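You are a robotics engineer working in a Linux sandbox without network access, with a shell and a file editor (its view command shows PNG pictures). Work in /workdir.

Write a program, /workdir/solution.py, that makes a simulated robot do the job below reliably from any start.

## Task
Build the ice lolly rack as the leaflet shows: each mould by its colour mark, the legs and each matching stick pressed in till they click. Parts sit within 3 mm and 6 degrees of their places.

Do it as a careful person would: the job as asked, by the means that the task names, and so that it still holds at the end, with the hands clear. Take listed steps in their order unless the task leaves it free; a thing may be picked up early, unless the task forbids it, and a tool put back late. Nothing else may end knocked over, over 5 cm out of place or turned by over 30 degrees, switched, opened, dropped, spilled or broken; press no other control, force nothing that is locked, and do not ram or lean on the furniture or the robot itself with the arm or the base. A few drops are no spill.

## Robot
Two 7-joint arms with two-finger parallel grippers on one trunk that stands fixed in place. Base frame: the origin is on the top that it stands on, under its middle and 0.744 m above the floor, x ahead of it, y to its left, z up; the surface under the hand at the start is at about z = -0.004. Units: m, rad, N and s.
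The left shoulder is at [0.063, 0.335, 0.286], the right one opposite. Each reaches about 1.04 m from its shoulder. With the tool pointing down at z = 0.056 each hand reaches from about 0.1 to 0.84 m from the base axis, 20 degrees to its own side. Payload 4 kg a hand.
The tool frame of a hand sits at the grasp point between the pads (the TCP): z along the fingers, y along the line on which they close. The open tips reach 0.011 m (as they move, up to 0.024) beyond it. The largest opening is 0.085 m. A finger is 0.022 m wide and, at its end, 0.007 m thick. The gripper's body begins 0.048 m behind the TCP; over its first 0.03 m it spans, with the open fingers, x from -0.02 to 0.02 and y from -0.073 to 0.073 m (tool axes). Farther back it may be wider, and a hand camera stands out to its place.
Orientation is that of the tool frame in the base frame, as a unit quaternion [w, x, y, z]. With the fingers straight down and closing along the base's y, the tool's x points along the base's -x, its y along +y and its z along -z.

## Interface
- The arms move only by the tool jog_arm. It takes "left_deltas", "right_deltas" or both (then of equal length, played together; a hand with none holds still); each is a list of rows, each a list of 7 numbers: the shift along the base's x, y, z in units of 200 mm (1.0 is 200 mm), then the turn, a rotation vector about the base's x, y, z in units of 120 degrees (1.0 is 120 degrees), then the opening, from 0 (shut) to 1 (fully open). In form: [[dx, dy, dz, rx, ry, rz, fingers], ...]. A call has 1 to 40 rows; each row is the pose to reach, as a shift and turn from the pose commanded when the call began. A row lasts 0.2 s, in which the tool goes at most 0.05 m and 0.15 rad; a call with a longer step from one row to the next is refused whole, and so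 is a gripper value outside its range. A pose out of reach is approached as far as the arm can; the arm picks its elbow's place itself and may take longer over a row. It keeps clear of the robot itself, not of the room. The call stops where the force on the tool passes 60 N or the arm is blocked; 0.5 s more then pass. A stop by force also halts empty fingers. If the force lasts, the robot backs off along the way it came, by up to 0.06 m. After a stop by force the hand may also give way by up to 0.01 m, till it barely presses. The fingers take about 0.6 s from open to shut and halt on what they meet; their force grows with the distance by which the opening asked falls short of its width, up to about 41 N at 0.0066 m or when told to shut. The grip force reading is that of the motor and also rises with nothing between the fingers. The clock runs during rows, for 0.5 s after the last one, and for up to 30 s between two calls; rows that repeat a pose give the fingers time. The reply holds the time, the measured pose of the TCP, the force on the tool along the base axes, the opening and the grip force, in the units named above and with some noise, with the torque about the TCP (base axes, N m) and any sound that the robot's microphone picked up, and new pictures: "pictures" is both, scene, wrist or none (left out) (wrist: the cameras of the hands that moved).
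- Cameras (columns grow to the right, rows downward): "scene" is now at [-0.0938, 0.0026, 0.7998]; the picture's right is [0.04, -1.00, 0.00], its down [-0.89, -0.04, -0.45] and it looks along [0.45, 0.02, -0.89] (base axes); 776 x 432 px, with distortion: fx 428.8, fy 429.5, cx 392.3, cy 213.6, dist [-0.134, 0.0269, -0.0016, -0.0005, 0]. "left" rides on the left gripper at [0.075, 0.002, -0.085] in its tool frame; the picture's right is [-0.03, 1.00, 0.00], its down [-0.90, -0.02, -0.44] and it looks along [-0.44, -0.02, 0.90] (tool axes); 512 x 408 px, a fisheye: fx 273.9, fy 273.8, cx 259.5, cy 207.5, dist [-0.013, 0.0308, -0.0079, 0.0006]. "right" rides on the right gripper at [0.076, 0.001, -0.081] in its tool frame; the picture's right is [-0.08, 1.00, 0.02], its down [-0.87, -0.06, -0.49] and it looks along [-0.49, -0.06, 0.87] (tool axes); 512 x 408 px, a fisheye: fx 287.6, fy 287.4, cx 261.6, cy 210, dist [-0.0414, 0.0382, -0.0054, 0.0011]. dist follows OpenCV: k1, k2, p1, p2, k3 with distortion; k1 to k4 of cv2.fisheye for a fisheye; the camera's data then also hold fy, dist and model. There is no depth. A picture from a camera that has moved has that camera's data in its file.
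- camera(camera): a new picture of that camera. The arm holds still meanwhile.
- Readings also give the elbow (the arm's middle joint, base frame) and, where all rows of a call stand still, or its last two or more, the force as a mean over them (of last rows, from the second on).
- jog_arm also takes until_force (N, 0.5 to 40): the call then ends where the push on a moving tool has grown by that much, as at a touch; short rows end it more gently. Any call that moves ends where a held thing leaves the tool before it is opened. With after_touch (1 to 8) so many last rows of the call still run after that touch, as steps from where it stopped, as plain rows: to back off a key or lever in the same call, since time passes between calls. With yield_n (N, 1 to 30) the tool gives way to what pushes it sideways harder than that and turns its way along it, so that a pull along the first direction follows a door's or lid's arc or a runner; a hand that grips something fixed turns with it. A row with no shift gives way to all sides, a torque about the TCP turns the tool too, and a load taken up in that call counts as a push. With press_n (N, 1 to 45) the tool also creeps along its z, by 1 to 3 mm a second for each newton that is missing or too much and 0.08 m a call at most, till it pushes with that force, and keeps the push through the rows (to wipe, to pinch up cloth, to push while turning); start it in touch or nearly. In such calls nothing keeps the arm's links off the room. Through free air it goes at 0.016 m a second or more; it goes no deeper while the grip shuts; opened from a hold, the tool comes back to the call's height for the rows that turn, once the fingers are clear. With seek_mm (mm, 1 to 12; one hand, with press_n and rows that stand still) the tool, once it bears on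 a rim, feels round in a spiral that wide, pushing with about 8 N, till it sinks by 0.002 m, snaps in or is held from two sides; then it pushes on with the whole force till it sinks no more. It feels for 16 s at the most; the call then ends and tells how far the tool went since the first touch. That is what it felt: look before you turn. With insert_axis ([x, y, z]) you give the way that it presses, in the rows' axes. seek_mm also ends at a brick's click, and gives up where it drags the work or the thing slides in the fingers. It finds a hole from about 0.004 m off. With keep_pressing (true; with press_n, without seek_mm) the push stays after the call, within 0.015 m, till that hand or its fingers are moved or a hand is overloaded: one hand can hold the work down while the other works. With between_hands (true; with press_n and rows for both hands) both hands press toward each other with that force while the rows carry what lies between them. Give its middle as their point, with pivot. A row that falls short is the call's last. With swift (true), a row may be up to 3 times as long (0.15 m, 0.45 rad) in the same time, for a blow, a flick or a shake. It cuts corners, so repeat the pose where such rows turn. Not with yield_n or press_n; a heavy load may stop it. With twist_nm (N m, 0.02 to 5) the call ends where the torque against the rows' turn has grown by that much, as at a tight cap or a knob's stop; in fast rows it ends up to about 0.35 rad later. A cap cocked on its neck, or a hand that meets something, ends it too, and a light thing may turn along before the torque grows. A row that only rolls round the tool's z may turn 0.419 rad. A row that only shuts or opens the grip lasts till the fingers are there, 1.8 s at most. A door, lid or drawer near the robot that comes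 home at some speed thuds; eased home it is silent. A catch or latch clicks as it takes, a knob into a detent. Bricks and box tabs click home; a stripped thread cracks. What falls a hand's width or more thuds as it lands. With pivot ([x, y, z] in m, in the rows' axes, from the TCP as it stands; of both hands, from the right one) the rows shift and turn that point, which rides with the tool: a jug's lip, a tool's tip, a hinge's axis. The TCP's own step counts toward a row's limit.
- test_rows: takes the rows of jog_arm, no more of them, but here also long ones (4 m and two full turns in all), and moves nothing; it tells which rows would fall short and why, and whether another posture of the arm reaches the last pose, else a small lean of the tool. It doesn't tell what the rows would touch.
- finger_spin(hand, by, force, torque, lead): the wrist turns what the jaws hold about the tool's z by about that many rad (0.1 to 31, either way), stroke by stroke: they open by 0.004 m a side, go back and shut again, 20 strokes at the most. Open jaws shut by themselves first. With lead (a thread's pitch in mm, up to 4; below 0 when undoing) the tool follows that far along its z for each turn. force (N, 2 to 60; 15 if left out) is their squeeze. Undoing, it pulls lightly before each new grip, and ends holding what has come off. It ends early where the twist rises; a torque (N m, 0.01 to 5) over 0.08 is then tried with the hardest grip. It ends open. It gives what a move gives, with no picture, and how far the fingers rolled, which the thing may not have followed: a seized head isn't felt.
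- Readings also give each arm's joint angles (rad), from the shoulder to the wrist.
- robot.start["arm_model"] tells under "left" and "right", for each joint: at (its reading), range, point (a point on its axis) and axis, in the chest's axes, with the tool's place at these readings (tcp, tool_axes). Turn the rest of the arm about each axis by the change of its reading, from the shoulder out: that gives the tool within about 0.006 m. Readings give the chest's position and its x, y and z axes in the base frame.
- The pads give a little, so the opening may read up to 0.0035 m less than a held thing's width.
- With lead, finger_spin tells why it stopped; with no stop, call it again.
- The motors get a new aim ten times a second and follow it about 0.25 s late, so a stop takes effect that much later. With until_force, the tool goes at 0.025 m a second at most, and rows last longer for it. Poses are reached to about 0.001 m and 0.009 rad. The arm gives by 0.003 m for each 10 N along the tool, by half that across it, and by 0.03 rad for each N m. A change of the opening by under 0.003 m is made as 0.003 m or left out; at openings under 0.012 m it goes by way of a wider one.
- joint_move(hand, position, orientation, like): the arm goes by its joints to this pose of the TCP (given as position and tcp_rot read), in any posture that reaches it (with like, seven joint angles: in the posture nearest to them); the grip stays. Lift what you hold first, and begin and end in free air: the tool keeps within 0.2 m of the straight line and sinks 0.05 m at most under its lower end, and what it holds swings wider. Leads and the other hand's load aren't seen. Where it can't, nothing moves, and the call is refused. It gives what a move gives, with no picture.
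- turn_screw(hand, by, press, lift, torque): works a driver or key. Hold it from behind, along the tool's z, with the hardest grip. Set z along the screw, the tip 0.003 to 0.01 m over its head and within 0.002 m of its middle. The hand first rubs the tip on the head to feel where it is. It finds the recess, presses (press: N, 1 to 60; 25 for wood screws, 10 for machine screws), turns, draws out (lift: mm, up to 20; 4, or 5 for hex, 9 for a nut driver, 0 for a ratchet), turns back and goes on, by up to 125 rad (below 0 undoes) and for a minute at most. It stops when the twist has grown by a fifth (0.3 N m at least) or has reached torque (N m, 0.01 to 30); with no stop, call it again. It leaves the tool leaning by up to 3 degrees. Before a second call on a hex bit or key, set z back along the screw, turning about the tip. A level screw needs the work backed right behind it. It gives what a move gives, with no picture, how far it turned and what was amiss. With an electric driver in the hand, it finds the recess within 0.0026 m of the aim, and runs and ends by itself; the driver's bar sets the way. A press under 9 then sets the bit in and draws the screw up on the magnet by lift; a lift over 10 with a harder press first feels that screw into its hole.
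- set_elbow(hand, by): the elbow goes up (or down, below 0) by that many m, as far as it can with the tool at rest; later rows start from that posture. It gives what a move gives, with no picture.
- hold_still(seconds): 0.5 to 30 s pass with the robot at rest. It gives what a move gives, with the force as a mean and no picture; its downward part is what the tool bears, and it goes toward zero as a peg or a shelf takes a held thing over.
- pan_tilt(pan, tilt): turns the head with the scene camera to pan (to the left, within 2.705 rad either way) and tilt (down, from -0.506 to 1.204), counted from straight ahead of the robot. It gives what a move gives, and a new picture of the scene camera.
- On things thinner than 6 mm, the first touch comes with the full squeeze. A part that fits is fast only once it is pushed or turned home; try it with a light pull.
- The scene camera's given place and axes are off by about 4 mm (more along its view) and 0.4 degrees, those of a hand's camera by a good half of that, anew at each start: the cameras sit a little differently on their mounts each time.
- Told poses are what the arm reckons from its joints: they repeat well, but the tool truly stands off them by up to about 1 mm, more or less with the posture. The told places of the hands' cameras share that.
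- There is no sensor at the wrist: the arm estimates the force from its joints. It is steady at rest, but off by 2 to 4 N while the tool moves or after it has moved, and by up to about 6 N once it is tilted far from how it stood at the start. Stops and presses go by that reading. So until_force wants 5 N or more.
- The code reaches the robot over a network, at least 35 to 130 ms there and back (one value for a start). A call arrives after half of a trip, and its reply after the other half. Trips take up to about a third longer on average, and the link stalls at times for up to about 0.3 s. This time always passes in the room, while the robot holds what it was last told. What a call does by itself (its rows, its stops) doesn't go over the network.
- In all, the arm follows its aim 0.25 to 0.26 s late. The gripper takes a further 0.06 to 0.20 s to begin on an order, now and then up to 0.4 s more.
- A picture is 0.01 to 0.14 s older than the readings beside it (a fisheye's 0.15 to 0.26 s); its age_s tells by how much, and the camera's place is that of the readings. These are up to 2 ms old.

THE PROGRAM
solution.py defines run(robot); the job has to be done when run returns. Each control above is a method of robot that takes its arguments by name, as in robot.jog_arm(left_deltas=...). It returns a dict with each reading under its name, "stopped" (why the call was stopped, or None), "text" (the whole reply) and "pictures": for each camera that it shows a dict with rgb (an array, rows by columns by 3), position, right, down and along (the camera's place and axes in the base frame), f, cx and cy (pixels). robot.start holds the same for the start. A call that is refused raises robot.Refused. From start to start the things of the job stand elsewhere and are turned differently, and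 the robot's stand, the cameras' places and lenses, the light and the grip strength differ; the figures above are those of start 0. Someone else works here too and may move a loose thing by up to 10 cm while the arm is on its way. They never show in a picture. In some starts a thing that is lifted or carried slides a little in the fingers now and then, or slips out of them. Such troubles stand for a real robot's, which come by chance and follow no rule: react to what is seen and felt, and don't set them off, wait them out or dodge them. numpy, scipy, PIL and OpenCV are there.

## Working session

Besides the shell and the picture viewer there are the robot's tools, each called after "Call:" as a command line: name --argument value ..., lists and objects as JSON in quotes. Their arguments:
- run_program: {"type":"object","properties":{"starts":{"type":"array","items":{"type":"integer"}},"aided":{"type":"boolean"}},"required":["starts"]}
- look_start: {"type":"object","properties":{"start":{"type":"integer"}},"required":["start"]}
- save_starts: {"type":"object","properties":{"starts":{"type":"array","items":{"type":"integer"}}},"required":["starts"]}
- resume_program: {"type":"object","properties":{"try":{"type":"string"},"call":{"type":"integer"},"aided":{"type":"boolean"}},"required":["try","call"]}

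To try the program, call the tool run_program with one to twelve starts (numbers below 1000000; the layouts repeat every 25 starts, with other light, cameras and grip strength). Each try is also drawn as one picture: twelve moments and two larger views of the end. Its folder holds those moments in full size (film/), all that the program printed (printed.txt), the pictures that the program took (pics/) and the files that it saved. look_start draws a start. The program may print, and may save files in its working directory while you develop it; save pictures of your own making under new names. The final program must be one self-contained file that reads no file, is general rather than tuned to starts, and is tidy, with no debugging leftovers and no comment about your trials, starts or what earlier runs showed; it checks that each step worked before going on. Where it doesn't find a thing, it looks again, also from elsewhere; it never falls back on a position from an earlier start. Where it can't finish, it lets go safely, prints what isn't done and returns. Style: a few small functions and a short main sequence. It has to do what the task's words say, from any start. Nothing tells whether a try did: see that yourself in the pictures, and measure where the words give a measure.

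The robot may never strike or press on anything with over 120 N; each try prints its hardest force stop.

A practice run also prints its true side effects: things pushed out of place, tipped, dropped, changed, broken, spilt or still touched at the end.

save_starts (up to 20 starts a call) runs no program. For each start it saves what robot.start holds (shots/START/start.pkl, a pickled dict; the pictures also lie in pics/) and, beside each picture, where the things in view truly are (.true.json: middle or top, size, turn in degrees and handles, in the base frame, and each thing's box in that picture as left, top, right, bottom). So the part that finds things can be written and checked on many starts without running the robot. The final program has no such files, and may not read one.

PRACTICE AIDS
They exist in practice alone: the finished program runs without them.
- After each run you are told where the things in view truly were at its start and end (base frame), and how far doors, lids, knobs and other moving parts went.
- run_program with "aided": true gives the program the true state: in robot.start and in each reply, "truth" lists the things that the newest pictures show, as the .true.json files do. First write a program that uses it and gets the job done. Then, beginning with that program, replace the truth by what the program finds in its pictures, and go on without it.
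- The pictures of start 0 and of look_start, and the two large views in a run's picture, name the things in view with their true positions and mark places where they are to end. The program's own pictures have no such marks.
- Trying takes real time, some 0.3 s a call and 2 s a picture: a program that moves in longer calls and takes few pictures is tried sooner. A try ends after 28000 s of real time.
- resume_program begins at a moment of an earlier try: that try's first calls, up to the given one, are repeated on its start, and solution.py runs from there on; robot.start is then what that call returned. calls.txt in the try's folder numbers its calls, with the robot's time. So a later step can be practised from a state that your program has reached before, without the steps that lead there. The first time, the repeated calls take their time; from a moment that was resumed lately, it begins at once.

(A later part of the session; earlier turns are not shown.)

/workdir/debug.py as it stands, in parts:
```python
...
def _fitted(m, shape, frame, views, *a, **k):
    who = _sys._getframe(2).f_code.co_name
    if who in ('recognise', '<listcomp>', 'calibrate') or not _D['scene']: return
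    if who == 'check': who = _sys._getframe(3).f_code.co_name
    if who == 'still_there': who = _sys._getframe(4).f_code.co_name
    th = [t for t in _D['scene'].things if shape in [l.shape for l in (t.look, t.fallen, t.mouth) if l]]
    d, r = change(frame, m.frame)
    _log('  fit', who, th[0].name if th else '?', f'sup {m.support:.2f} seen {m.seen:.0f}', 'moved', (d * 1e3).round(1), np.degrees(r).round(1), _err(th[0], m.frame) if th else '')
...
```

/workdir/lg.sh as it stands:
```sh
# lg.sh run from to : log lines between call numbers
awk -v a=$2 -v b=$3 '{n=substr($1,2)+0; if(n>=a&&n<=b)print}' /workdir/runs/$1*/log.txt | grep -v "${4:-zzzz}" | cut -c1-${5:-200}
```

```bash
cd /workdir && for s in 114 200 201 206 207 208 215 217 220; do echo == $s; awk '/BUILD_IN teal stick/{f=1} f' runs/025_start$s/log.txt | awk '/LINE_UP/{g=1; printf "\n"} /BUILD_IN/{g=0} g && /pos/' | sed -E "s/.*(left|right) \{(.*)\} pos \[[^,]*,[^,]*, ([^]]*)\] F \[[^,]*,[^,]*, ([^]]*)\] open [0-9.]* heard (\w*) (.{0,8}).*/\1 \2 z\3 F\4 \5 \6|/; s/'until_force': /uf/; s/'press_n': /p/; s/'seek_mm'/seek/; s/None//g; s/^left/L/; s/^right/R/" | tr '\n' ' ' | sed 's/|  /\n/g'; echo; done
```

```text
== 114
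 R uf8 z0.1912 F1.9  TOUCH| R p18 z0.191 F17.8  | R p30 z0.1607 F24.0 snap | R p1 z0.1609 F0.5  
R uf8 z0.1932 F1.2  TOUCH| R p18 z0.1856 F18.9  | R p30 z0.1583 F16.0  | R p45 z0.1554 F44.8 snap | R p1 z0.1554 F0.6  
L uf8 z0.1685 F3.5  | L uf6 z0.1575 F0.7  TOUCH| L p10, seek: 7 z0.1524 F0.8 snap it sank | L p1 z0.1524 F0.4  
R uf8 z0.1918 F0.8  TOUCH| R p18 z0.1808 F17.4  | R p30 z0.1545 F25.5 snap | R p1 z0.1547 F0.7  
L uf8 z0.1912 F-0.4  TOUCH| L p18 z0.163 F5.4  | L p30 z0.153 F30.2 snap | L p1 z0.1534 F0.5  
R uf8 z0.1795 F0.8  | R uf6 z0.1707 F1.7  TOUCH| R p10, seek: 7 z0.1692 F0.4 snap it sank | R p1 z0.1692 F0.3  
R uf8 z0.1974 F1.3  TOUCH| R p18 z0.1898 F17.5  | R p30 z0.1597 F23.5 snap | R p1 z0.1608 F0.8  
L uf8 z0.1906 F-0.7  TOUCH| L p18 z0.1633 F7.0  | L p30 z0.1522 F30.2 snap | L p1 z0.1521 F-0.5  | 
== 200
 L uf8 z0.1995 F-0.1  TOUCH| L p18 z0.1916 F17.1  | L p30 z0.1677 F16.3  | L p45 z0.1597 F44.1 snap | L p1 z0.1617 F0.8  
R uf8 z0.1751 F1.0  | R uf6 z0.1596 F5.7  | R p10, seek: 7 z0.1596 F1.8 snap it sank | R p1 z0.1601 F0.9  
L uf8 z0.1727 F3.3  | L uf6 z0.16 F1.3 snap TOUCH| L p1 z0.16 F1.0  
R uf8 z0.1873 F0.9  TOUCH| R p18 z0.1698 F7.2  | R p30 z0.1588 F29.8 snap | R p1 z0.1592 F0.8  
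L uf8 z0.1991 F-0.9  TOUCH| L p18 z0.1917 F18.2  | L p30 z0.1628 F10.0  | L p45 z0.1592 F45.2 snap | L p1 z0.1599 F0.2  
R uf8 z0.1979 F0.9  TOUCH| R p18 z0.169 F7.4  | R p30 z0.1598 F29.0 snap | R p1 z0.16 F0.8  
R uf8 z0.1993 F0.8  TOUCH| R p18 z0.1697 F7.0  | R p30 z0.1594 F31.3 snap | R p1 z0.1606 F1.3  
L uf8 z0.199 F-0.1  TOUCH| L p18 z0.1847 F17.5  | L p30 z0.1595 F28.4 snap | L p1 z0.1595 F3.0  | 
== 201
 L uf8 z0.1585 F-1.1  | L uf6 z0.1428 F-0.2 snap TOUCH| L p1 z0.1427 F1.8  
R uf8 z0.1796 F-0.4  TOUCH| R p18 z0.172 F17.3  | R p30 z0.1454 F23.5 snap | R p1 z0.1457 F0.3  
R uf8 z0.1736 F0.2  TOUCH| R p18 z0.1583 F9.1  | R p30 z0.1457 F29.8 snap | R p1 z0.1459 F1.7  
R uf8 z0.1559 F0.6  | R uf6 z0.1488 F1.4  TOUCH| R p10, seek: 7 z0.1477 F8.6  | R p18 z0.1475 F18.6  | R p30 z0.1456 F29.5 snap | R p1 z0.1456 F1.1  
L uf8 z0.1586 F0.0  | L uf6 z0.1434 F0.4 snap TOUCH| L p1 z0.1433 F2.3  
L uf8 z0.161 F0.8  | L uf6 z0.1442 F1.9 snap | L p1 z0.1442 F0.5  
R uf8 z0.1737 F1.3  TOUCH| R p18 z0.167 F13.7  | R p30 z0.1455 F30.7 snap | R p1 z0.1484 F2.6  
L uf8 z0.1578 F0.4  | L uf6 z0.1455 F2.2  TOUCH| L p10, seek: 7 z0.1434 F6.2  | L p18 z0.1425 F17.3 snap | L p1 z0.1427 F1.2  | 
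== 206
 L uf8 z0.1684 F0.5  | L uf6 z0.1643 F1.4  TOUCH| L p10, seek: 7 z0.1538 F0.6 snap it sank | L p1 z0.1538 F2.1  
L uf8 z0.1853 F0.0  TOUCH| L p18 z0.1566 F15.9  | L p30 z0.1536 F29.4 snap | L p1 z0.1545 F1.2  
R uf8 z0.1955 F-0.4  TOUCH| R p18 z0.1598 F9.4  | R p30 z0.1563 F29.8 snap | R p1 z0.1563 F0.5  
L uf8 z0.1755 F1.5  | L uf6 z0.1731 F0.3  TOUCH| L p10, seek: 7 z0.1613 F0.2  it sank | L p18 z0.1609 F18.0  | L p30 z0.1571 F31.4 snap | L p1 z0.1573 F0.9  
L uf8 z0.1923 F0.0  TOUCH| L p18 z0.1598 F4.6  | L p30 z0.1542 F31.3 snap | L p1 z0.1543 F0.8  
R uf8 z0.1952 F1.2  TOUCH| R p18 z0.1803 F6.5  | R p30 z0.1509 F22.8 snap | R p1 z0.1516 F0.5  
R uf8 z0.1774 F0.8  | R uf6 z0.1639 F0.5  TOUCH| R p10, seek: 7 z0.1599 F5.8  | R p18 z0.1584 F18.6 snap | R p1 z0.1585 F0.6  
L uf8 z0.191 F0.1  TOUCH| L p18 z0.1567 F14.3  | L p30 z0.1533 F28.7 snap | L p1 z0.1532 F-0.1  | 
== 207
 L uf8 z0.1757 F2.0  TOUCH| L p18 z0.1675 F17.4  | L p30 z0.1418 F21.2 snap | L p1 z0.1437 F1.5  
L uf8 z0.1758 F0.3  TOUCH| L p18 z0.1567 F9.6  | L p30 z0.1418 F30.0 snap | L p1 z0.1429 F0.6  
R uf8 z0.1737 F0.3  TOUCH| R p18 z0.1553 F13.5  | R p30 z0.1503 F30.8 snap | R p1 z0.1507 F-0.8  
R uf8 z0.1797 F-0.6  TOUCH| R p18 z0.1715 F18.2  | R p30 z0.1446 F23.6 snap | R p1 z0.1451 F0.1  
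L uf8 z0.1764 F0.2  TOUCH| L p18 z0.1548 F7.9  | L p30 z0.142 F32.0 snap | L p1 z0.1427 F0.6  
R uf8 z0.1772 F-0.5  TOUCH| R p18 z0.1647 F12.1  | R p30 z0.144 F29.5 snap | R p1 z0.1443 F0.2  
R uf8 z0.1799 F-2.9  TOUCH| R p18 z0.1569 F9.4  | R p30 z0.145 F29.8 snap | R p1 z0.1451 F1.0  
L uf8 z0.1809 F-1.7  TOUCH| L p18 z0.1729 F18.4  | L p30 z0.147 F19.9 snap | L p1 z0.1485 F1.6  | 
== 208
 R uf8 z0.1988 F-0.6  TOUCH| R p18 z0.1906 F18.4  | R p30 z0.1598 F29.1 snap | R p1 z0.16 F0.7  
L uf8 z0.1742 F-0.6  | L uf6 z0.163 F0.5  TOUCH| L p10, seek: 7 z0.1596 F7.8  | L p18 z0.1577 F16.8 snap | L p1 z0.1578 F1.0  
L uf8 z0.1871 F0.7  TOUCH| L p18 z0.1611 F3.5  | L p30 z0.1567 F29.3 snap | L p1 z0.157 F0.3  
R uf8 z0.2001 F-0.8  TOUCH| R p18 z0.1707 F8.8  | R p30 z0.1614 F30.8 snap | R p1 z0.1618 F0.0  
L uf8 z0.1947 F-1.4  TOUCH| L p18 z0.1871 F18.0  | L p30 z0.1564 F19.2 snap | L p1 z0.1564 F2.0  
L uf8 z0.1694 F-1.1  | L uf6 z0.1574 F-1.1  TOUCH| L p10, seek: 7 z0.156 F-0.3 snap it sank | L p1 z0.1559 F2.0  
R uf8 z0.1972 F-0.4  TOUCH| R p18 z0.1887 F17.7  | R p30 z0.1582 F25.6 snap | R p1 z0.1584 F0.0  
L uf8 z0.1675 F-0.9  | L uf6 z0.1669 F-0.5  TOUCH| L p10, seek: 7 z0.1629 F8.1  | L p18 z0.1549 F16.8 snap | L p1 z0.1551 F1.6  | 
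== 215
 L uf8 z0.1626 F1.3  | L uf6 z0.1457 F2.4 snap | L p1 z0.1457 F0.4  
R uf8 z0.1677 F-0.8  TOUCH| R p18 z0.1597 F13.0  | R p30 z0.1467 F30.5 snap | R p1 z0.1469 F1.9  
L uf8 z0.1618 F0.7  | L uf6 z0.1477 F-1.0  TOUCH| L p10, seek: 7 z0.1475 F-0.5  it sank | L p18 z0.1472 F17.1  | L p30 z0.1437 F30.4 snap | L p1 z0.1441 F0.6  
R uf8 z0.1741 F-1.5  TOUCH| R p18 z0.1653 F13.6  | R p30 z0.146 F29.4 snap | R p1 z0.1461 F1.8  
L uf8 z0.1639 F1.6  | L uf6 z0.1538 F1.3  TOUCH| L p10, seek: 7 z0.1442 F-0.9 snap it sank | L p1 z0.1441 F1.2  
R uf8 z0.1821 F-1.2  TOUCH| R p18 z0.1686 F13.6  | R p30 z0.1469 F22.7 snap | R p1 z0.1469 F1.9  
R uf8 z0.1821 F-1.9  TOUCH| R p18 z0.1694 F17.3  | R p30 z0.146 F30.3 snap | R p1 z0.1461 F1.0  
L uf8 z0.1682 F-0.2  TOUCH| L p18 z0.1486 F18.0  | L p30 z0.1438 F29.9 snap | L p1 z0.1442 F-0.2  | 
== 217
 L uf8 z0.1691 F1.6  | L uf6 z0.1587 F3.2  TOUCH| L p10, seek: 7 z0.1569 F3.1 snap it sank | L p1 z0.1614 F1.9  
R uf8 z0.1689 F4.5  | R uf6 z0.1618 F1.8  TOUCH| R p10, seek: 7 z0.1567 F2.4 snap it sank | R p1 z0.158 F1.7  
L uf8 z0.1685 F3.6  | L uf6 z0.1632 F1.5  TOUCH| L p10, seek: 7 z0.1555 F2.8 snap it sank | L p1 z0.1582 F2.0  
R uf8 z0.1946 F-0.4  TOUCH| R p18 z0.1858 F18.7  | R p30 z0.1607 F13.3  | R p45 z0.1556 F46.7 snap | R p1 z0.1585 F0.4  
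L uf8 z0.1933 F2.0  TOUCH| L p18 z0.1863 F19.6  | L p30 z0.1749 F20.8  | L p45 z0.1549 F44.0 snap | L p1 z0.1576 F1.8  
R uf8 z0.1708 F1.2  | R uf6 z0.1567 F2.0  TOUCH| R p10, seek: 7 z0.1567 F1.6 snap it sank | R p1 z0.1567 F0.4  
L uf8 z0.1935 F-0.3  TOUCH| L p18 z0.1814 F18.0  | L p30 z0.1558 F24.9 snap | L p1 z0.1597 F1.8  
L uf8 z0.1717 F2.9  | L uf6 z0.1717 F3.0  TOUCH| L p10, seek: 7 z0.1662 F8.5  | L p18 z0.1596 F18.2  | L p30 z0.1552 F29.0 snap | L p1 z0.1556 F1.6  | 
== 220
 R uf8 z0.1854 F0.5  TOUCH| R p18 z0.178 F16.3  | R p30 z0.1515 F20.5  | R p45 z0.1494 F44.1 snap | R p1 z0.1498 F1.0  
R uf8 z0.1838 F1.1  TOUCH| R p18 z0.1764 F19.2  | R p30 z0.1497 F21.2  | R p45 z0.1474 F42.7 snap | R p1 z0.1478 F1.3  
R uf8 z0.1835 F0.2  TOUCH| R p18 z0.1579 F4.2  | R p30 z0.148 F28.0 snap | R p1 z0.1481 F0.7  
R uf8 z0.159 F0.7  | R uf6 z0.1569 F1.7  TOUCH| R p10, seek: 7 z0.1535 F9.7  | R p18 z0.1534 F17.8  | R p30 z0.1531 F29.4  | R p45 z0.1473 F44.1 snap | R p1 z0.1483 F1.3  
L uf8 z0.1824 F1.5  TOUCH| L p18 z0.176 F18.2  | L p30 z0.1621 F21.1  | L p45 z0.1468 F45.1 snap | L p1 z0.1469 F2.0  
L uf8 z0.1605 F1.1  | L uf6 z0.1495 F2.3  TOUCH| L p10, seek: 7 z0.1474 F0.1 snap it sank | L p1 z0.1473 F2.2  | 
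```

```bash
cd /workdir && cat rp.py | head -70; python rp.py 025_start222 1.4 2 87 88 89 90
```

```text
from dev import *
import _all
class Fake:
    start=pickle.load(open('/workdir/shots/0/start.pkl','rb'))
def rundir(r): return sorted(glob.glob(f'/workdir/runs/*{r}' if 'start' in str(r) else f'/workdir/runs/*_start{r}/ground.pkl'))[-1].replace('/ground.pkl','')
def raw(r,n): return pickle.load(open(f'{rundir(r)}/v{n:03d}.pkl','rb'))
def count(r): return len(glob.glob(rundir(r)+'/v*.pkl'))
def getview(r,n):
    P=raw(r,n); P['rgb']=cv2.imdecode(P['rgb'],1); v=View(P,P['tool'],P['opening']); v.P=P; v.n=n
    e=raw(r,min(count(r),max(n,6)))['state']['hands'][P['hand']]['error']; v.frame=pose(-v.tool[:3,:3]@e)@v.told; return v
def getviews(r,a,b): return [getview(r,n) for n in range(a,b+1)]
def scene_at(r,n):
    st=raw(r,n)['state']; sc=Scene(Fake); sc.table,sc.middle=st['table'],st['middle']; size=sc.size=st['size']
    sc.base=make_base(size); sc.base.frame=st['things'][0][1]
    sc.stand,plate=make_stand(size),make_plate(size,sc.base)
    sc.parts=[make_leg(size,sc.base,k) for k in SOCKETS]+[plate]+[make_mould(size,plate,c) for c in HUES]; sc.parts+=[make_stick(size,m,c) for m,c in zip(sc.parts[3:],HUES)]
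    sc.plate, sc.site = plate, make_site(size, sc.base)
    sc.legs, sc.moulds, sc.sticks = sc.parts[:2], sc.parts[3:11], sc.parts[11:]
    sc.things=[sc.base,make_leaflet(),sc.stand]+sc.parts
    for t,(name,F,inr) in zip(sc.things,st['things']):
        assert t.name==name; t.frame=F
        t.built=inr
    for h in sc.hands:
        H=st['hands'][h.name]; h.aim=H['aim']; h.hold=H['hold']; h.part=None if H['part'] is None else sc.things[H['part']]
    sc.room = level(sc.things[1].frame[:3, 3], bearing(sc.things[1].frame[:, 0]))
    if os.path.exists(rundir(r)+'/ground.pkl'): sc.bare,sc.spots=pickle.load(open(rundir(r)+'/ground.pkl','rb'))
    sc.get=lambda n:[t for t in sc.things if t.name==n][0]
    return sc
def pf(F): return 'None' if F is None else f"({F[0,3]*1e3:.1f},{F[1,3]*1e3:.1f},{F[2,3]*1e3:.1f} yaw {np.degrees(bearing(F[:,0])):.1f} tilt {np.degrees(tilt_of(F)):.1f})"
if __name__=='__main__':
    # rp.py run scale cols n1 n2 ... [name filter]
    r=sys.argv[1]; scale=float(sys.argv[2]); cols=int(sys.argv[3]); ns=[int(a) for a in sys.argv[4:] if a.isdigit()]; names=[a for a in sys.argv[4:] if not a.isdigit()]
    ims=[]
    for n in ns:
        v=getview(r,n); items=[]
        if names:
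            sc=scene_at(r,n) if len(v.P['state']['things'])>5 and v.P['state']['things'][2][1] is not None else scene_at(r,18) if count(r)>17 else pickle.load(open(f'sv/{r[-3:]}.pkl','rb')); sc.screened([v],*[t for t in sc.others() if any(k in t.name or k=='all' for k in names)]); items=[((t.look if t.stands else t.fallen or t.look).shape,t.frame) for t in sc.others() if any(k in t.name or k=='all' for k in names)]
        ims.append(label(draw(v,items,scale)[::-1,::-1],n))
    sheet(ims,cols)
def crop(v,items,at,half=60,scale=4,gain=130):
    i=draw(v,items,scale,gain); u,w=(v.project(np.array(at))*scale).astype(int); h=int(half*scale)
    i=cv2.copyMakeBorder(i,h,h,h,h,cv2.BORDER_CONSTANT); u=np.clip(u,0,512*scale-1); w=np.clip(w,0,408*scale-1); return i[int(w):int(w)+2*h,int(u):int(u)+2*h][::-1,::-1]
def truth_of(v,name):
    ts=[t for t in v.P['truth'] or [] if name in t['name']]; return ts[0] if ts else None
```

View /workdir/v/m.png

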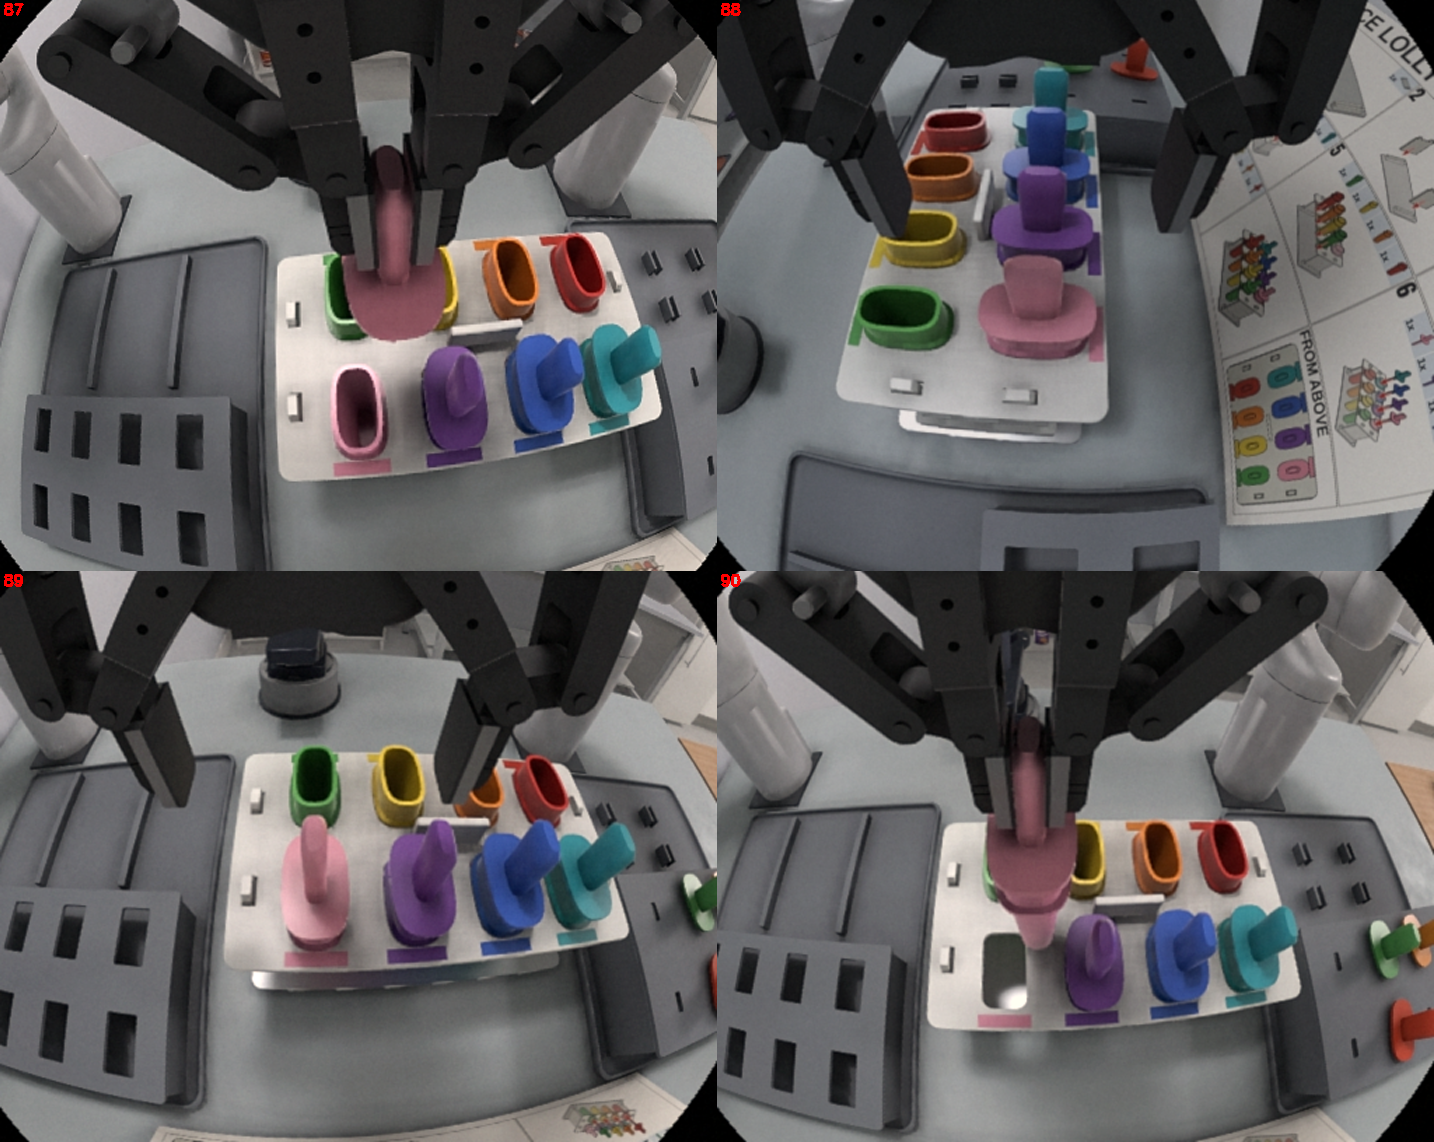

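```bash
cd /workdir; sh lg.sh 025_start224 60 250 'REFUSED\|until_force\|  rub\|feel left' 230 | grep -v "recognise.*\(mould\|stick\)" | head -120
```

```text
[61 115]    joint_move right [-0.059, 0.237, 1.171, 1.751, -0.227, 1.306, -1.122] -> [-0.983, 0.145, 0.016, 1.724, 0.0, 1.272, -1.412] [ 0.5 -0.1  0.3] None
[63 117]   view 13 right (256.7,-633.3,209.5 yaw -138.1 tilt 179.9)
[67 124]   view 14 right (383.2,-662.1,209.4 yaw -80.5 tilt 180.0)
[70 129]    joint_move right [-0.794, 0.52, -0.426, 1.236, 0.213, 1.433, -0.021] -> [-0.559, 0.482, -0.01, 1.244, 0.009, 1.419, 0.147] [-0.5 -0.1  0. ] None
[72 132]   view 15 right (488.5,-594.7,209.3 yaw -23.5 tilt 179.7)
[75 137]    joint_move right [-0.485, 0.332, -0.251, 1.489, 0.084, 1.333, 0.822] -> [-0.314, 0.319, -0.01, 1.496, 0.002, 1.33, 0.897] [ 0.   0.3 -0.2] None
[77 139]   view 16 right (476.4,-460.6,209.8 yaw 34.0 tilt 179.9)
[81 145]   view 17 right (357.0,-399.2,209.1 yaw 91.5 tilt 179.9)
[81 145]   fit best_of ? sup 0.37 seen 280 moved [-0.3 -0.2  2.9] [ 0.   0.  -1.2] 
[81 145]   fit best_of ? sup 0.38 seen 280 moved [10.  -0.4  2.9] [0.  0.  2.9] 
[81 145]   fit best_of ? sup 0.32 seen 280 moved [2.9 1.5 3.7] [ 0.   0.  -1.3] 
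[81 145]   fit best_of ? sup 0.24 seen 280 moved [5.5 2.3 3.2] [ 0.   0.  -2.2] 
[81 145]   fit measure_base ? sup 0.41 seen 280 moved [-0.8 -1.3 -0.2] [ 0.   0.  -0.1] 
[81 145]   fit best_of ? sup 0.40 seen 284 moved [-1.5 -0.6  2.1] [ 0.   0.  -1.3] 
[81 145]   fit best_of ? sup 0.36 seen 284 moved [-1.8 -0.2  2.1] [ 0.   0.  -0.9] 
[81 145]   fit best_of ? sup 0.33 seen 284 moved [5.1 1.8 3.3] [ 0.   0.  -2.8] 
[81 145]   fit best_of ? sup 0.34 seen 284 moved [ 2.4 -0.7  2.1] [0.  0.  3.1] 
[81 145]   fit measure_base ? sup 0.42 seen 284 moved [ 0.7 -1.5 -0.1] [ 0.  0. -0.] 
[81 145]   fit best_of ? sup 0.41 seen 292 moved [ 2.1 -0.6  1.6] [0.  0.  0.9] 
[81 145]   fit best_of ? sup 0.37 seen 292 moved [ 3.4 -0.9  1.5] [0.  0.  0.9] 
[81 145]   fit best_of ? sup 0.35 seen 292 moved [4.6 2.  2.8] [ 0.   0.  -2.9] 
[81 145]   fit best_of ? sup 0.34 seen 292 moved [ 1.9 -0.3  1.5] [0.  0.  0.9] 
[81 145]   fit measure_base ? sup 0.42 seen 292 moved [-0.1  0.6  0.1] [ 0.   0.  -0.2] 
[81 145]   fit best_of ? sup 0.41 seen 296 moved [10.9  0.8  1.6] [0.  0.  1.4] 
[81 145]   fit best_of ? sup 0.41 seen 296 moved [-3.6 -1.1  1.5] [ 0.   0.  -1.2] 
[81 145]   fit best_of ? sup 0.23 seen 296 moved [0.3 3.4 2.4] [ 0.   0.  -0.5] 
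[81 145]   fit best_of ? sup 0.17 seen 296 moved [ 2.3  0.9 -0.2] [0.  0.  1.6] 
[81 145]   fit measure_base ? sup 0.56 seen 296 moved [ 2.1 -3.   0.3] [0. 0. 0.] 
[81 145]   fit best_of ? sup 0.50 seen 304 moved [-0.1 -0.2  2.3] [0.  0.  0.5] 
[81 145]   fit best_of ? sup 0.42 seen 304 moved [-1.8 -0.1  2.2] [0.  0.  0.2] 
[81 145]   fit best_of ? sup 0.44 seen 304 moved [ 6.5 -0.3  2.2] [0.  0.  0.5] 
[81 145]   fit best_of ? sup 0.24 seen 304 moved [-3.   1.7  2.1] [ 0.   0.  -0.9] 
[81 145]   fit measure_base ? sup 0.56 seen 304 moved [ 0.1 -0.  -0.8] [0. 0. 0.] 
[81 145]   fit best_of ? sup 0.47 seen 312 moved [ 0.1 -1.7  0.6] [ 0.  0. -1.] 
[81 145]   fit best_of ? sup 0.37 seen 312 moved [-1.3 -1.3  0.4] [ 0.   0.  -0.5] 
[81 145]   fit best_of ? sup 0.34 seen 312 moved [1.1 1.1 0.5] [0.  0.  0.2] 
[81 145]   fit best_of ? sup 0.23 seen 312 moved [-1.5  1.4  1. ] [ 0.  0. -1.] 
[81 145]   fit measure_base ? sup 0.56 seen 312 moved [-0.1  1.6  0.4] [ 0.   0.  -0.1] 
[81 145]   fit best_of ? sup 0.47 seen 316 moved [4.2 1.8 0.4] [0. 0. 2.] 
[81 145]   fit best_of ? sup 0.34 seen 316 moved [4.4 1.5 1. ] [0.  0.  1.2] 
[81 145]   fit best_of ? sup 0.34 seen 316 moved [-0.9  0.8  4.7] [0.  0.  1.3] 
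[81 145]   fit best_of ? sup 0.25 seen 316 moved [-0.3  7.8 -0.8] [ 0.   0.  -1.5] 
[81 145]   fit measure_base ? sup 0.68 seen 316 moved [-0.4 -2.5  0.4] [ 0.   0.  -0.1] 
[81 145]   fit best_of ? sup 0.68 seen 320 moved [-0.1 -0.6  0.5] [0.  0.  0.6] 
[81 145]   fit best_of ? sup 0.55 seen 320 moved [-1.9 -0.4  0.7] [ 0.   0.  -0.9] 
[81 145]   fit best_of ? sup 0.56 seen 320 moved [6.4 1.2 0.6] [ 0.   0.  -2.5] 
[81 145]   fit best_of ? sup 0.30 seen 320 moved [ 3.5 -3.4  0.5] [0.  0.  2.7] 
[81 145]   fit measure_base ? sup 0.68 seen 320 moved [-0.1  0.  -0.1] [0. 0. 0.] 
[81 145]   fit best_of ? sup 0.46 seen 328 moved [-1.6 -0.3 -0.9] [ 0.   0.  -0.9] 
[81 145]   fit best_of ? sup 0.38 seen 328 moved [-3.1 -1.9 -1. ] [ 0.   0.  -0.5] 
[81 145]   fit best_of ? sup 0.39 seen 328 moved [ 7.1 -0.4 -1.2] [ 0.   0.  -1.5] 
[81 145]   fit best_of ? sup 0.25 seen 328 moved [ 2.8 -3.6 -1.8] [0.  0.  0.4] 
[81 145]   fit measure_base ? sup 0.68 seen 328 moved [1.3 1.7 0.9] [ 0.   0.  -0.1] 
[81 145] base 1.0606469729999821 (340.2,-223.6,16.1 yaw -89.4 tilt 0.0) table -0.005136026992184416
[81 145]   fit best_of stick stand sup 0.51 seen 513 moved [-3.6 -3.1 -0.1] [0.  0.  0.6] 
[81 145]   fit best_of plate sup 0.86 seen 717 moved [ 0.  -0.5 -4.4] [ 0.9 -6.5  0.1] err [-0.   1.7 -0.6] dyaw 0.5 truetilt 6 age 0
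[81 145]   fit best_of plate sup 0.58 seen 632 moved [-1.5  0.5  0.7] [ 0.8 -6.4  0.2] err [40.5 38.7  4.5] dyaw 0.5 truetilt 6 age 0
[81 145]   fit best_of plate sup 0.86 seen 717 moved [ 0.  -0.5  4.1] [ 0.9 -6.5  0.1] err [-0.   1.7 -0.6] dyaw 0.5 truetilt 6 age 0
[81 145]   fit best_of plate sup 0.59 seen 752 moved [-1.4  1.4 -1. ] [ 1.1 -6.5 -2.5] err [-40.4 -35.4  -5.7] dyaw 0.4 truetilt 6 age 0
[81 145]   fit best_of plate sup 0.58 seen 632 moved [-1.5 -2.5  9.2] [ 0.8 -6.4  0.1] err [40.4 38.7  4.5] dyaw 0.5 truetilt 6 age 0
[81 145]   fit best_of plate sup 0.39 seen 690 moved [-2.8  1.6  4.2] [-0.2 -5.3  2.5] err [81.4 76.   8.1] dyaw 0.2 truetilt 6 age 0
[81 145]   fit best_of plate sup 0.86 seen 717 moved [ 0.  -3.5 12.5] [ 1.1 -6.5 -2.5] err [-0.   1.7 -0.6] dyaw 0.4 truetilt 6 age 0
[81 145]   fit best_of plate sup 0.59 seen 752 moved [ 1.7  1.4 -9.5] [ 0.9 -6.5  0.1] err [-40.4 -35.4  -5.7] dyaw 0.4 truetilt 6 age 0
[81 145]   fit best_of plate sup 0.59 seen 752 moved [ 1.6 -1.6  7.4] [ 1.  -6.5  0.1] err [-40.4 -35.4  -5.8] dyaw 0.4 truetilt 6 age 0
[81 145]   fit best_of plate sup 0.41 seen 681 moved [ 0.2  0.4 -6. ] [ 0.9 -6.4  0. ] err [-80.9 -72.4 -10.7] dyaw 0.3 truetilt 6 age 0
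[81 145]   fit best_of plate sup 0.41 seen 681 moved [3.2 0.4 2.3] [ 0.9 -6.5 -0. ] err [-80.9 -72.4 -10.8] dyaw 0.3 truetilt 6 age 0
[81 145]   fit best_of plate sup 0.58 seen 632 moved [10.5  3.5 17.7] [ 0.9 -6.4 -2.4] err [40.4 38.7  4.5] dyaw 0.5 truetilt 6 age 0
[81 145]   recognise plate  sup 0.86 seen 717 (185.0,-534.2,15.9 yaw -137.5 tilt 6.5) err [-0.   1.7 -0.6] dyaw 0.5 truetilt 6 age 0 27.3s
[81 145]   fit best_of leg sup 0.77 seen 94 moved [0.1 0.1 0.3] [0.  0.  1.1] err [ 0.1  0.5 -0. ] dyaw 0.3 truetilt 0 age 0
[81 145]   fit best_of leg sup 0.72 seen 94 moved [-1.1  0.3  0.1] [0.  0.  0.1] err [ 0.9  0.7 -0.2] dyaw -0.3 truetilt 0 age 0
[81 145]   fit best_of leg sup 0.77 seen 94 moved [ 2.1 -1.9  4.5] [0.  0.  1.1] err [ 0.1  0.5 -0.1] dyaw 0.3 truetilt 0 age 0
[81 145]   fit best_of leg sup 0.36 seen 94 moved [1.8 0.1 0.5] [ 0.   0.  -0.1] err [-24.2   4.5   0.1] dyaw -0.9 truetilt 0 age 0
[81 145]   fit best_of leg sup 0.73 seen 94 moved [0.9 2.3 4.3] [0.  0.  0.1] err [ 0.9  0.7 -0.3] dyaw -0.3 truetilt 0 age 0
[81 145]   fit best_of leg sup 0.35 seen 94 moved [ 0.6 -0.9  0.5] [0.  0.  1.5] err [24.6 -2.5  0.2] dyaw 0.8 truetilt 0 age 0
[81 145]   fit best_of leg sup 0.25 seen 64 moved [ 0.2 -2.6  2.9] [0.  0.  4.2] err [322.2 149.8  -1.6] dyaw 8.0 truetilt 0 age 0
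[81 145]   fit best_of leg sup 0.36 seen 94 moved [1.8 0.3 4.7] [ 0.   0.  -0.3] err [-24.2   4.7   0.1] dyaw -1.1 truetilt 0 age 0
[81 145]   recognise leg  sup 0.77 seen 94 (266.1,32.5,92.7 yaw -7.7 tilt 0.0) err [ 0.1  0.5 -0. ] dyaw 0.3 truetilt 0 age 0 8.9s
[81 145]   fit best_of leg sup 0.80 seen 67 moved [-0.   0.1  0.1] [0.  0.  1.1] err [-0.   0.5 -0.3] dyaw 0.4 truetilt 0 age 0
[81 145]   fit best_of leg sup 0.72 seen 94 moved [-1.1  0.3  0.1] [0.  0.  0.1] err [ 0.9  0.7 -0.2] dyaw -0.3 truetilt 0 age 0
[81 145]   fit best_of leg sup 0.73 seen 94 moved [0.9 2.3 4.3] [0.  0.  0.1] err [ 0.9  0.7 -0.3] dyaw -0.3 truetilt 0 age 0
[81 145]   fit best_of leg sup 0.23 seen 64 moved [ 5.  -0.1  0.1] [ 0.   0.  -0.6] err [-19.    4.3  -0.2] dyaw -1.4 truetilt 0 age 0
[81 145]   fit best_of leg sup 0.21 seen 84 moved [ 2.8  2.4 -2.4] [0.  0.  0.4] err [294.8 150.8  -2.7] dyaw 8.7 truetilt 0 age 0
[81 145]   fit best_of leg sup 0.25 seen 64 moved [ 0.2 -2.6  2.9] [0.  0.  4.2] err [322.2 149.8  -1.6] dyaw 8.0 truetilt 0 age 0
[81 145]   fit best_of leg sup 0.22 seen 84 moved [-1.6 -0.   0.1] [0.  0.  0.5] err [294.4 152.4  -4.5] dyaw 8.8 truetilt 0 age 0
[81 145]   fit best_of leg sup 0.25 seen 94 moved [-1.   0.6 -0.3] [0.  0.  0.1] err [-183.   -49.1   -4.9] dyaw 4.1 truetilt 0 age 0
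[81 145]   recognise leg  sup 0.80 seen 67 (266.0,32.5,92.5 yaw -7.6 tilt 0.0) err [-0.   0.5 -0.3] dyaw 0.4 truetilt 0 age 0 6.5s
[81 145]   fit best_of teal mould sup 0.62 seen 121 moved [ 0.4 -0.2 -1.7] [-0.1  0.1 -7.4] err [0.4 1.  1.4] dyaw -0.9 truetilt 0 age 0
[81 145]   fit best_of teal mould sup 0.23 seen 114 moved [-4.3  1.1 -3.3] [-0.   0.  15.5] err [15.7  7.4 -0.3] dyaw -9.3 truetilt 0 age 0
[81 145]   fit best_of teal mould sup 0.26 seen 124 moved [ 7.3  7.2 -2.1] [ 0.  -0.  10.6] err [-7.7 -6.4  1. ] dyaw 36.8 truetilt 0 age 0
[81 145]   fit best_of teal mould sup 0.11 seen 108 moved [ 7.3 -3.1 -1.8] [-0.  -0.   0.3] err [-12.7   3.3   1.3] dyaw 26.1 truetilt 0 age 0
[81 145]   fit best_of teal mould sup 0.14 seen 143 moved [-7.4  3.4  2.2] [0.  0.  7.3] err [-24.  -32.5 -23.4] dyaw -16.7 truetilt 0 age 0
[81 145]   fit best_of teal mould sup 0.08 seen 143 moved [0.8 4.5 2.7] [-0.   0.   1.4] err [ -6.1 -16.2 -22.8] dyaw -32.6 truetilt 0 age 0
[81 145]   fit best_of teal mould sup 0.17 seen 145 moved [-1.5 -1.5  4.5] [-0.  -0.  -2.4] err [ 35.3  -5.  -21.1] dyaw 9.2 truetilt 0 age 0
[81 145]   fit best_of teal mould sup 0.13 seen 141 moved [-3.8  1.1  9.5] [-0.  0. -0.] err [ -1.3   2.2 -16.1] dyaw 25.8 truetilt 0 age 0
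[81 145]   fit best_of teal mould sup 0.11 seen 137 moved [-2.4  0.9  3. ] [ 0.  -0.   0.9] err [-29.4  -1.9 -33.8] dyaw -42.8 truetilt 0 age 0
[81 145]   fit best_of teal mould sup 0.10 seen 143 moved [6.2 7.1 5.2] [0.  0.  2.1] err [-36.5 -14.6 -31.6] dyaw 23.3 truetilt 0 age 0
[81 145]   fit best_of teal mould sup 0.09 seen 139 moved [7.9 8.9 3.6] [ 0.  -0.  -5.5] err [ 32.5  23.4 -33.1] dyaw 40.0 truetilt 0 age 0
[81 145]   fit best_of teal mould sup 0.11 seen 141 moved [-9.  -1.5  4.4] [ 0.  -0.  -0.2] err [ 43.8  15.  -32.3] dyaw 20.2 truetilt 0 age 0
[81 145]   fit best_of blue mould sup 0.35 seen 126 moved [-1.4 -1.1  3.8] [-0.  -0.  17.3] err [-0.4  0.2  1.9] dyaw 2.9 truetilt 0 age 0
[81 145]   fit best_of blue mould sup 0.21 seen 125 moved [-3.7 12.3  2.3] [  0.    0.  -12.7] err [ 2.3 -6.3  0.4] dyaw -42.6 truetilt 0 age 0
[81 145]   fit best_of blue mould sup 0.21 seen 125 moved [8.6 3.1 3.7] [-0.  -0.1 26. ] err [ -5.4 -10.5   1.7] dyaw 30.4 truetilt 0 age 0
[81 145]   fit best_of blue mould sup 0.20 seen 125 moved [ 8.4 -4.9  3.5] [ -0.   -0.  -35.7] err [-5.5 11.5  1.6] dyaw -31.3 truetilt 0 age 0
[81 145]   fit best_of blue mould sup 0.10 seen 142 moved [-0.2 -2.7  3. ] [-0.  -0.   0.5] err [  2.4 -19.1 -27.6] dyaw 0.7 truetilt 0 age 0
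[81 145]   fit best_of blue mould sup 0.13 seen 144 moved [-3.4  3.8  5.7] [-0.   0.   4.6] err [  7.5 -36.6 -24.9] dyaw 9.9 truetilt 0 age 0
[81 145]   fit best_of blue mould sup 0.11 seen 147 moved [ 7.3 -2.4 -1.9] [ 0.  -0.  -4.7] err [ 18.4 -61.6 -32.5] dyaw 15.6 truetilt 0 age 0
[81 145]   fit best_of blue mould sup 0.06 seen 147 moved [-1.2  2.1 -0.4] [ 0. -0.  1.] err [ 14.  -73.4 -31. ] dyaw 26.3 truetilt 0 age 0
[81 145]   fit best_of blue mould sup 0.07 seen 141 moved [ 5.1 -5.7  1.7] [-0.  -0.   0.7] err [ 19.  -86.1 -40. ] dyaw 44.9 truetilt 0 age 0
[81 145]   fit best_of blue mould sup 0.07 seen 139 moved [-10.7  -4.5  -3.2] [0.  0.  2.5] err [-15.8 -68.1 -44.9] dyaw -23.2 truetilt 0 age 0
[81 145]   fit best_of blue mould sup 0.07 seen 141 moved [ 2.6  4.7 -1.2] [ 0.  -0.  -1.9] err [ -8.2 -41.7 -42.9] dyaw -2.9 truetilt 0 age 0
[81 145]   fit best_of blue mould sup 0.06 seen 140 moved [ 7.6 -1.3 -4.5] [ 0.  -0.  -4.8] err [-21.4 -52.6 -46.3] dyaw 30.5 truetilt 0 age 0
[81 145]   fit best_of purple mould sup 0.43 seen 127 moved [1.  1.7 4.1] [-0.  -0.1 -1.1] err [0.  1.1 2.1] dyaw -0.0 truetilt 0 age 0
[81 145]   fit best_of purple mould sup 0.19 seen 128 moved [3.2 5.5 3.7] [-0.  -0.1 11.9] err [-12.7 -10.1   1.8] dyaw -5.9 truetilt 0 age 0
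[81 145]   fit best_of purple mould sup 0.17 seen 135 moved [-6.4  6.5  3.7] [  0.   -0.  -25.6] err [ 7.6 -9.2  1.8] dyaw -23.4 truetilt 0 age 0
[81 145]   fit best_of purple mould sup 0.22 seen 124 moved [-5.2 -0.7  4.6] [-0.  -0.  15.2] err [ 8.8 13.6  2.7] dyaw 12.5 truetilt 0 age 0
[81 145]   fit best_of purple mould sup 0.11 seen 139 moved [-1.2  4.9 18.2] [-0.  0.  7.] err [-38.8 -25.5 -12.3] dyaw 23.9 truetilt 0 age 0
[81 145]   fit best_of purple mould sup 0.10 seen 141 moved [-10.4   0.9   6.5] [ 0.  -0.   2.3] err [-33.6 -22.2 -35.2] dyaw -1.3 truetilt 0 age 0
[81 145]   fit best_of purple mould sup 0.07 seen 141 moved [1.8 5.5 7.2] [-0. -0. -7.] err [ 21.7 -26.1 -23.3] dyaw 25.4 truetilt 0 age 0
[81 145]   fit best_of purple mould sup 0.09 seen 133 moved [-1.1 12.3 10.7] [-0.   0.   3.9] err [-29.8  -8.  -19.8] dyaw -4.5 truetilt 0 age 0
[81 145]   fit best_of purple mould sup 0.08 seen 142 moved [ 1.1 -1.9  1. ] [ 0.  -0.   1.7] err [-10.9  24.  -29.5] dyaw 8.2 truetilt 0 age 0
[81 145]   fit best_of purple mould sup 0.11 seen 109 moved [-10.3   9.4   7. ] [-0.   0.   6.5] err [-38.7 -24.5 -34.7] dyaw -11.3 truetilt 0 age 0
```

```bash
cd /workdir && sed -i "s/if who in ('recognise', '<listcomp>', 'calibrate')/if who in ('recognise', '<listcomp>', 'calibrate', 'best_of', 'measure_base')/" debug.py; for f in runs/025_*/log.txt; do sed -i '/fit best_of\|fit measure_base/d' $f; done; sh lg.sh 025_start224 82 250 'REFUSED\|until_force\|  rub\|feel left\|joint_move' 190 | grep -v "recognise.*\(mould\|stick\)" | head -90
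```

```text
[82 177] MAKE_ROOM leg
[82 177]   grip pink mould right (471.9,-418.3,115.8 yaw -0.6 tilt 179.9) w 27.6 cost 0.03 crowd 0.00 out [0. 0.] 0 seat at [  0.   0. -15.] 0.1s
[82 177]   grip pink mould right (471.9,-418.3,115.8 yaw -0.6 tilt 179.9) w 27.6 cost 0.03 crowd 0.00 out [0. 0.] 0 seat at [  0.   0. -15.] 0.1s
[82 177]   grip green mould right (389.6,-418.8,117.1 yaw -4.1 tilt 179.9) w 27.6 cost 0.03 crowd 0.00 out [0. 0.] 0 seat at [  0.   0. -15.] 0.1s
[82 177]   grip green mould right (389.6,-418.8,117.1 yaw -4.1 tilt 179.9) w 27.6 cost 0.03 crowd 0.00 out [0. 0.] 0 seat at [  0.   0. -15.] 0.1s
[82 177]   grip pink stick left (331.0,-1.5,44.0 yaw -12.4 tilt 180.0) w 15.1 cost 5.66 crowd 3.31 out [-41. -57.] 69 pass at [  0.  -4. -26.] 12.8s
[82 177]   grip pink stick left (331.0,-1.5,44.0 yaw -12.4 tilt 180.0) w 15.1 cost 11.62 crowd 3.31 out [-61. -35.] 0 pass at [  0.  -4. -26.] 13.2s
[82 177]   grip pink stick left (331.0,-1.5,44.0 yaw -12.4 tilt 180.0) w 15.1 cost 5.66 crowd 3.31 out [-41. -57.] 69 pass at [  0.  -4. -26.] 11.3s
[82 177]   grip pink stick left (331.0,-1.5,44.0 yaw -12.4 tilt 180.0) w 15.1 cost 5.66 crowd 3.31 out [-41. -57.] 69 pass at [  0.  -4. -26.] 12.5s
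[89 218]   view 18 left (356.5,-7.1,210.0 yaw -96.0 tilt 179.7)
[94 226]   view 19 left (356.5,-7.4,209.7 yaw -10.3 tilt 179.9)
[94 226]   fit inspect pink stick sup 0.81 seen 72 moved [-1.   0.3  0.2] [0.3 0.9 0.9] 
[94 226]   grip pink stick left (329.9,-1.6,44.9 yaw -11.5 tilt 180.0) w 15.1 cost 4.47 crowd 2.17 out [-41. -57.] 69 pass at [  0.  -4. -26.] 7.6s
[99 249]   grasped pink stick 0.0147 expected 0.0151
[102 258] LAY_DOWN left
[115 285]   view 20 left (517.3,262.8,209.5 yaw -101.6 tilt 179.8)
[120 293]   view 21 left (568.9,335.0,209.8 yaw 12.6 tilt 179.7)
[125 301]   view 22 left (493.2,369.7,209.5 yaw 127.2 tilt 179.8)
[125 301]   grip orange stick left (488.2,-96.2,37.6 yaw -144.2 tilt 154.8) w 15.0 cost 2.24 crowd 0.03 out [0. 0.] 0 pass at [ -0.  -3. -26.] 0.3s
[125 301]   grip orange stick left (488.2,-96.2,37.6 yaw -144.2 tilt 154.8) w 15.0 cost 2.24 crowd 0.03 out [0. 0.] 0 pass at [ -0.  -3. -26.] 0.3s
[126 304] BUILD_IN leg
[126 304]   grip leg left (266.1,32.5,89.4 yaw -7.7 tilt 180.0) w 6.4 cost 0.19 crowd 0.00 out [0. 0.] 0 seat at [  0.  -0. -27.] 0.1s
[131 315]   view 23 left (265.8,32.0,210.1 yaw -93.6 tilt 179.7)
[136 323]   view 24 left (266.8,32.7,209.7 yaw -7.5 tilt 179.8)
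[136 323]   fit inspect leg sup 0.16 seen 89 moved [-6.9 -7.7  0.9] [0.  0.  4.7] err [23.2 48.8 45.8] dyaw -1.0 truetilt 85 age 0
[141 332]   view 25 left (207.1,18.9,210.0 yaw -167.3 tilt 179.9)
[146 341]   view 26 left (302.9,-15.1,210.2 yaw -52.5 tilt 179.9)
[151 349]   view 27 left (294.1,85.5,209.8 yaw 62.2 tilt 179.9)
[151 349]   recognise leg  sup 0.76 seen 94 (267.3,145.7,92.3 yaw 82.0 tilt 0.0) err [ 0.3 -0.3 -0.5] dyaw 0.0 truetilt 0 age 0 0.3s
[151 349]   grip leg left (267.3,145.7,88.9 yaw -98.0 tilt 180.0) w 6.4 cost 0.20 crowd 0.00 out [0. 0.] 0 seat at [ -0.   0. -27.] 0.0s
[158 370]   grasped leg 0.0064 expected 0.0064
[160 373] LINE_UP left
[164 380]   view 28 left (308.7,-80.6,134.8 yaw 0.7 tilt 179.8)
[164 380]   fit line_up base sup 0.69 seen 301 moved [-0.2 -1.4  0. ] [0.  0.  0.1] 
[171 397]    left {'press_n': 18} pos [0.3393, -0.1033, 0.0904] F [-4.9, 7.8, 18.1] open 0.0064 heard snap None
[172 400]    left {'press_n': 1} pos [0.3393, -0.1033, 0.0904] F [-1.4, 2.3, -0.1] open 0.0064 heard None None
[175 404] MAKE_ROOM leg
[175 404]   grip pink mould right (471.9,-418.3,115.8 yaw -0.6 tilt 179.9) w 27.6 cost 0.03 crowd 0.00 out [0. 0.] 0 seat at [  0.   0. -15.] 0.0s
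[175 404]   grip pink mould right (471.9,-418.3,115.8 yaw -0.6 tilt 179.9) w 27.6 cost 0.03 crowd 0.00 out [0. 0.] 0 seat at [  0.   0. -15.] 0.0s
[175 404]   grip green mould right (389.6,-418.8,117.1 yaw -4.1 tilt 179.9) w 27.6 cost 0.03 crowd 0.00 out [0. 0.] 0 seat at [  0.   0. -15.] 0.0s
[175 404]   grip green mould right (389.6,-418.8,117.1 yaw -4.1 tilt 179.9) w 27.6 cost 0.03 crowd 0.00 out [0. 0.] 0 seat at [  0.   0. -15.] 0.0s
[175 404] BUILD_IN leg
[175 404]   grip leg right (266.0,32.5,89.1 yaw -7.6 tilt 180.0) w 6.4 cost 1.26 crowd 0.00 out [0. 0.] 0 seat at [ -0.  -0. -27.] 0.0s
[183 420]   view 29 right (265.9,32.1,210.0 yaw 78.2 tilt 179.8)
[188 428]   view 30 right (265.9,32.1,210.0 yaw -7.5 tilt 179.8)
[188 428]   fit inspect leg sup 0.09 seen 94 moved [-3.9 -1.4  0.6] [ 0.   0.  -5.1] err [26.  55.2 45.3] dyaw -10.7 truetilt 85 age 0
[196 448]   view 31 left (208.7,14.5,210.0 yaw -162.9 tilt 179.8)
[201 456]   view 32 left (305.8,-11.8,210.2 yaw -48.4 tilt 179.9)
[206 465]   view 33 left (290.4,87.8,209.9 yaw 66.3 tilt 179.8)
[206 465]   recognise leg  sup 0.66 seen 66 (339.2,-103.9,92.3 yaw 0.6 tilt 0.0) err [-0.8 -0.9 -1.5] dyaw -0.4 truetilt 0 age 0 0.2s
[206 465]   grip leg right (339.2,-103.9,88.9 yaw 0.6 tilt 180.0) w 6.4 cost 0.81 crowd 0.01 out [0. 0.] 0 seat at [ -0.  -0. -27.] 0.0s
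[217 495]   grasped leg 0.0064 expected 0.0064
[218 497]    SHORT right want (339.0,-103.8,159.0 yaw 0.6 tilt 180.0) got (338.8,-103.9,158.7 yaw 0.7 tilt 178.2) [0.635, 0.307, -0.028, 2.033, -0.021, 0.782, -0.635] ["right joints allow a 
[219 499] LINE_UP right
[221 503]    SHORT right want (311.1,-324.3,135.7 yaw 0.7 tilt 180.0) got (307.3,-325.5,138.0 yaw -1.0 tilt 179.1) [0.337, 0.147, 0.34, 2.374, -0.056, 0.628, 0.028] ["right joints allow a tu
[223 505]   view 34 right (309.7,-323.9,134.7 yaw 0.2 tilt 179.1)
[223 505]   fit line_up base sup 0.24 seen 140 moved [0.2 6.1 0. ] [0.  0.  1.4] 
[223 505] FIND_RACK
[224 508]    SHORT right want (330.0,-628.3,330.0 yaw 0.0 tilt 180.0) got (334.1,-618.6,325.1 yaw 4.8 tilt 175.6) [-0.26, 0.314, 0.798, 1.51, -0.236, 1.489, 1.15] ["right joints allow a turn
[227 513]    set_elbow right [0.132, -0.4142, 0.6919] -> [0.132, -0.4142, 0.6919] [0.  0.1 0.2] None
[228 514]    SHORT right want (330.0,-628.3,330.0 yaw 0.0 tilt 180.0) got (329.4,-625.0,327.9 yaw 0.7 tilt 178.0) [-0.81, 0.241, 0.04, 1.511, -0.019, 1.424, 0.866] ["right joints allow a tur
[234 526]   view 35 left (280.2,-228.4,209.9 yaw -176.7 tilt 179.8)
[239 534]   view 36 left (340.2,-222.1,210.2 yaw -62.5 tilt 179.7)
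[245 545]   view 37 left (376.6,-177.2,209.9 yaw 52.2 tilt 179.8)
[245 545]   fit find_rack base sup 0.14 seen 273 moved [ 1.4 -8.8  0. ] [ 0.  0. -0.] 
[245 545]   fit find_rack base sup 0.20 seen 189 moved [7.5 0.  0. ] [0.  0.  2.4] 
[248 554]    SHORT right want (468.2,-351.0,300.0 yaw 0.6 tilt 180.0) got (469.3,-358.1,306.1 yaw -1.6 tilt 174.4) [-0.201, 0.23, -0.246, 1.611, 0.152, 1.264, -0.112] ["right joints allow a 
[250 557]    right {} pos [0.4842, -0.3451, 0.1954] F [0.1, -1.2, -9.2] open 0.0067 heard None the force on the tool passed its limit at 70 N (the readings are from after the stop)
[250 557]    SHORT right want (468.2,-351.0,136.0 yaw 0.6 tilt 180.0) got (484.2,-345.1,195.4 yaw 1.1 tilt 173.8) [-0.215, 0.372, -0.318, 1.817, 0.255, 0.923, -0.213] ["right joints allow a 
[250 557] PRINT the right arm did not get where it should; trying again
```

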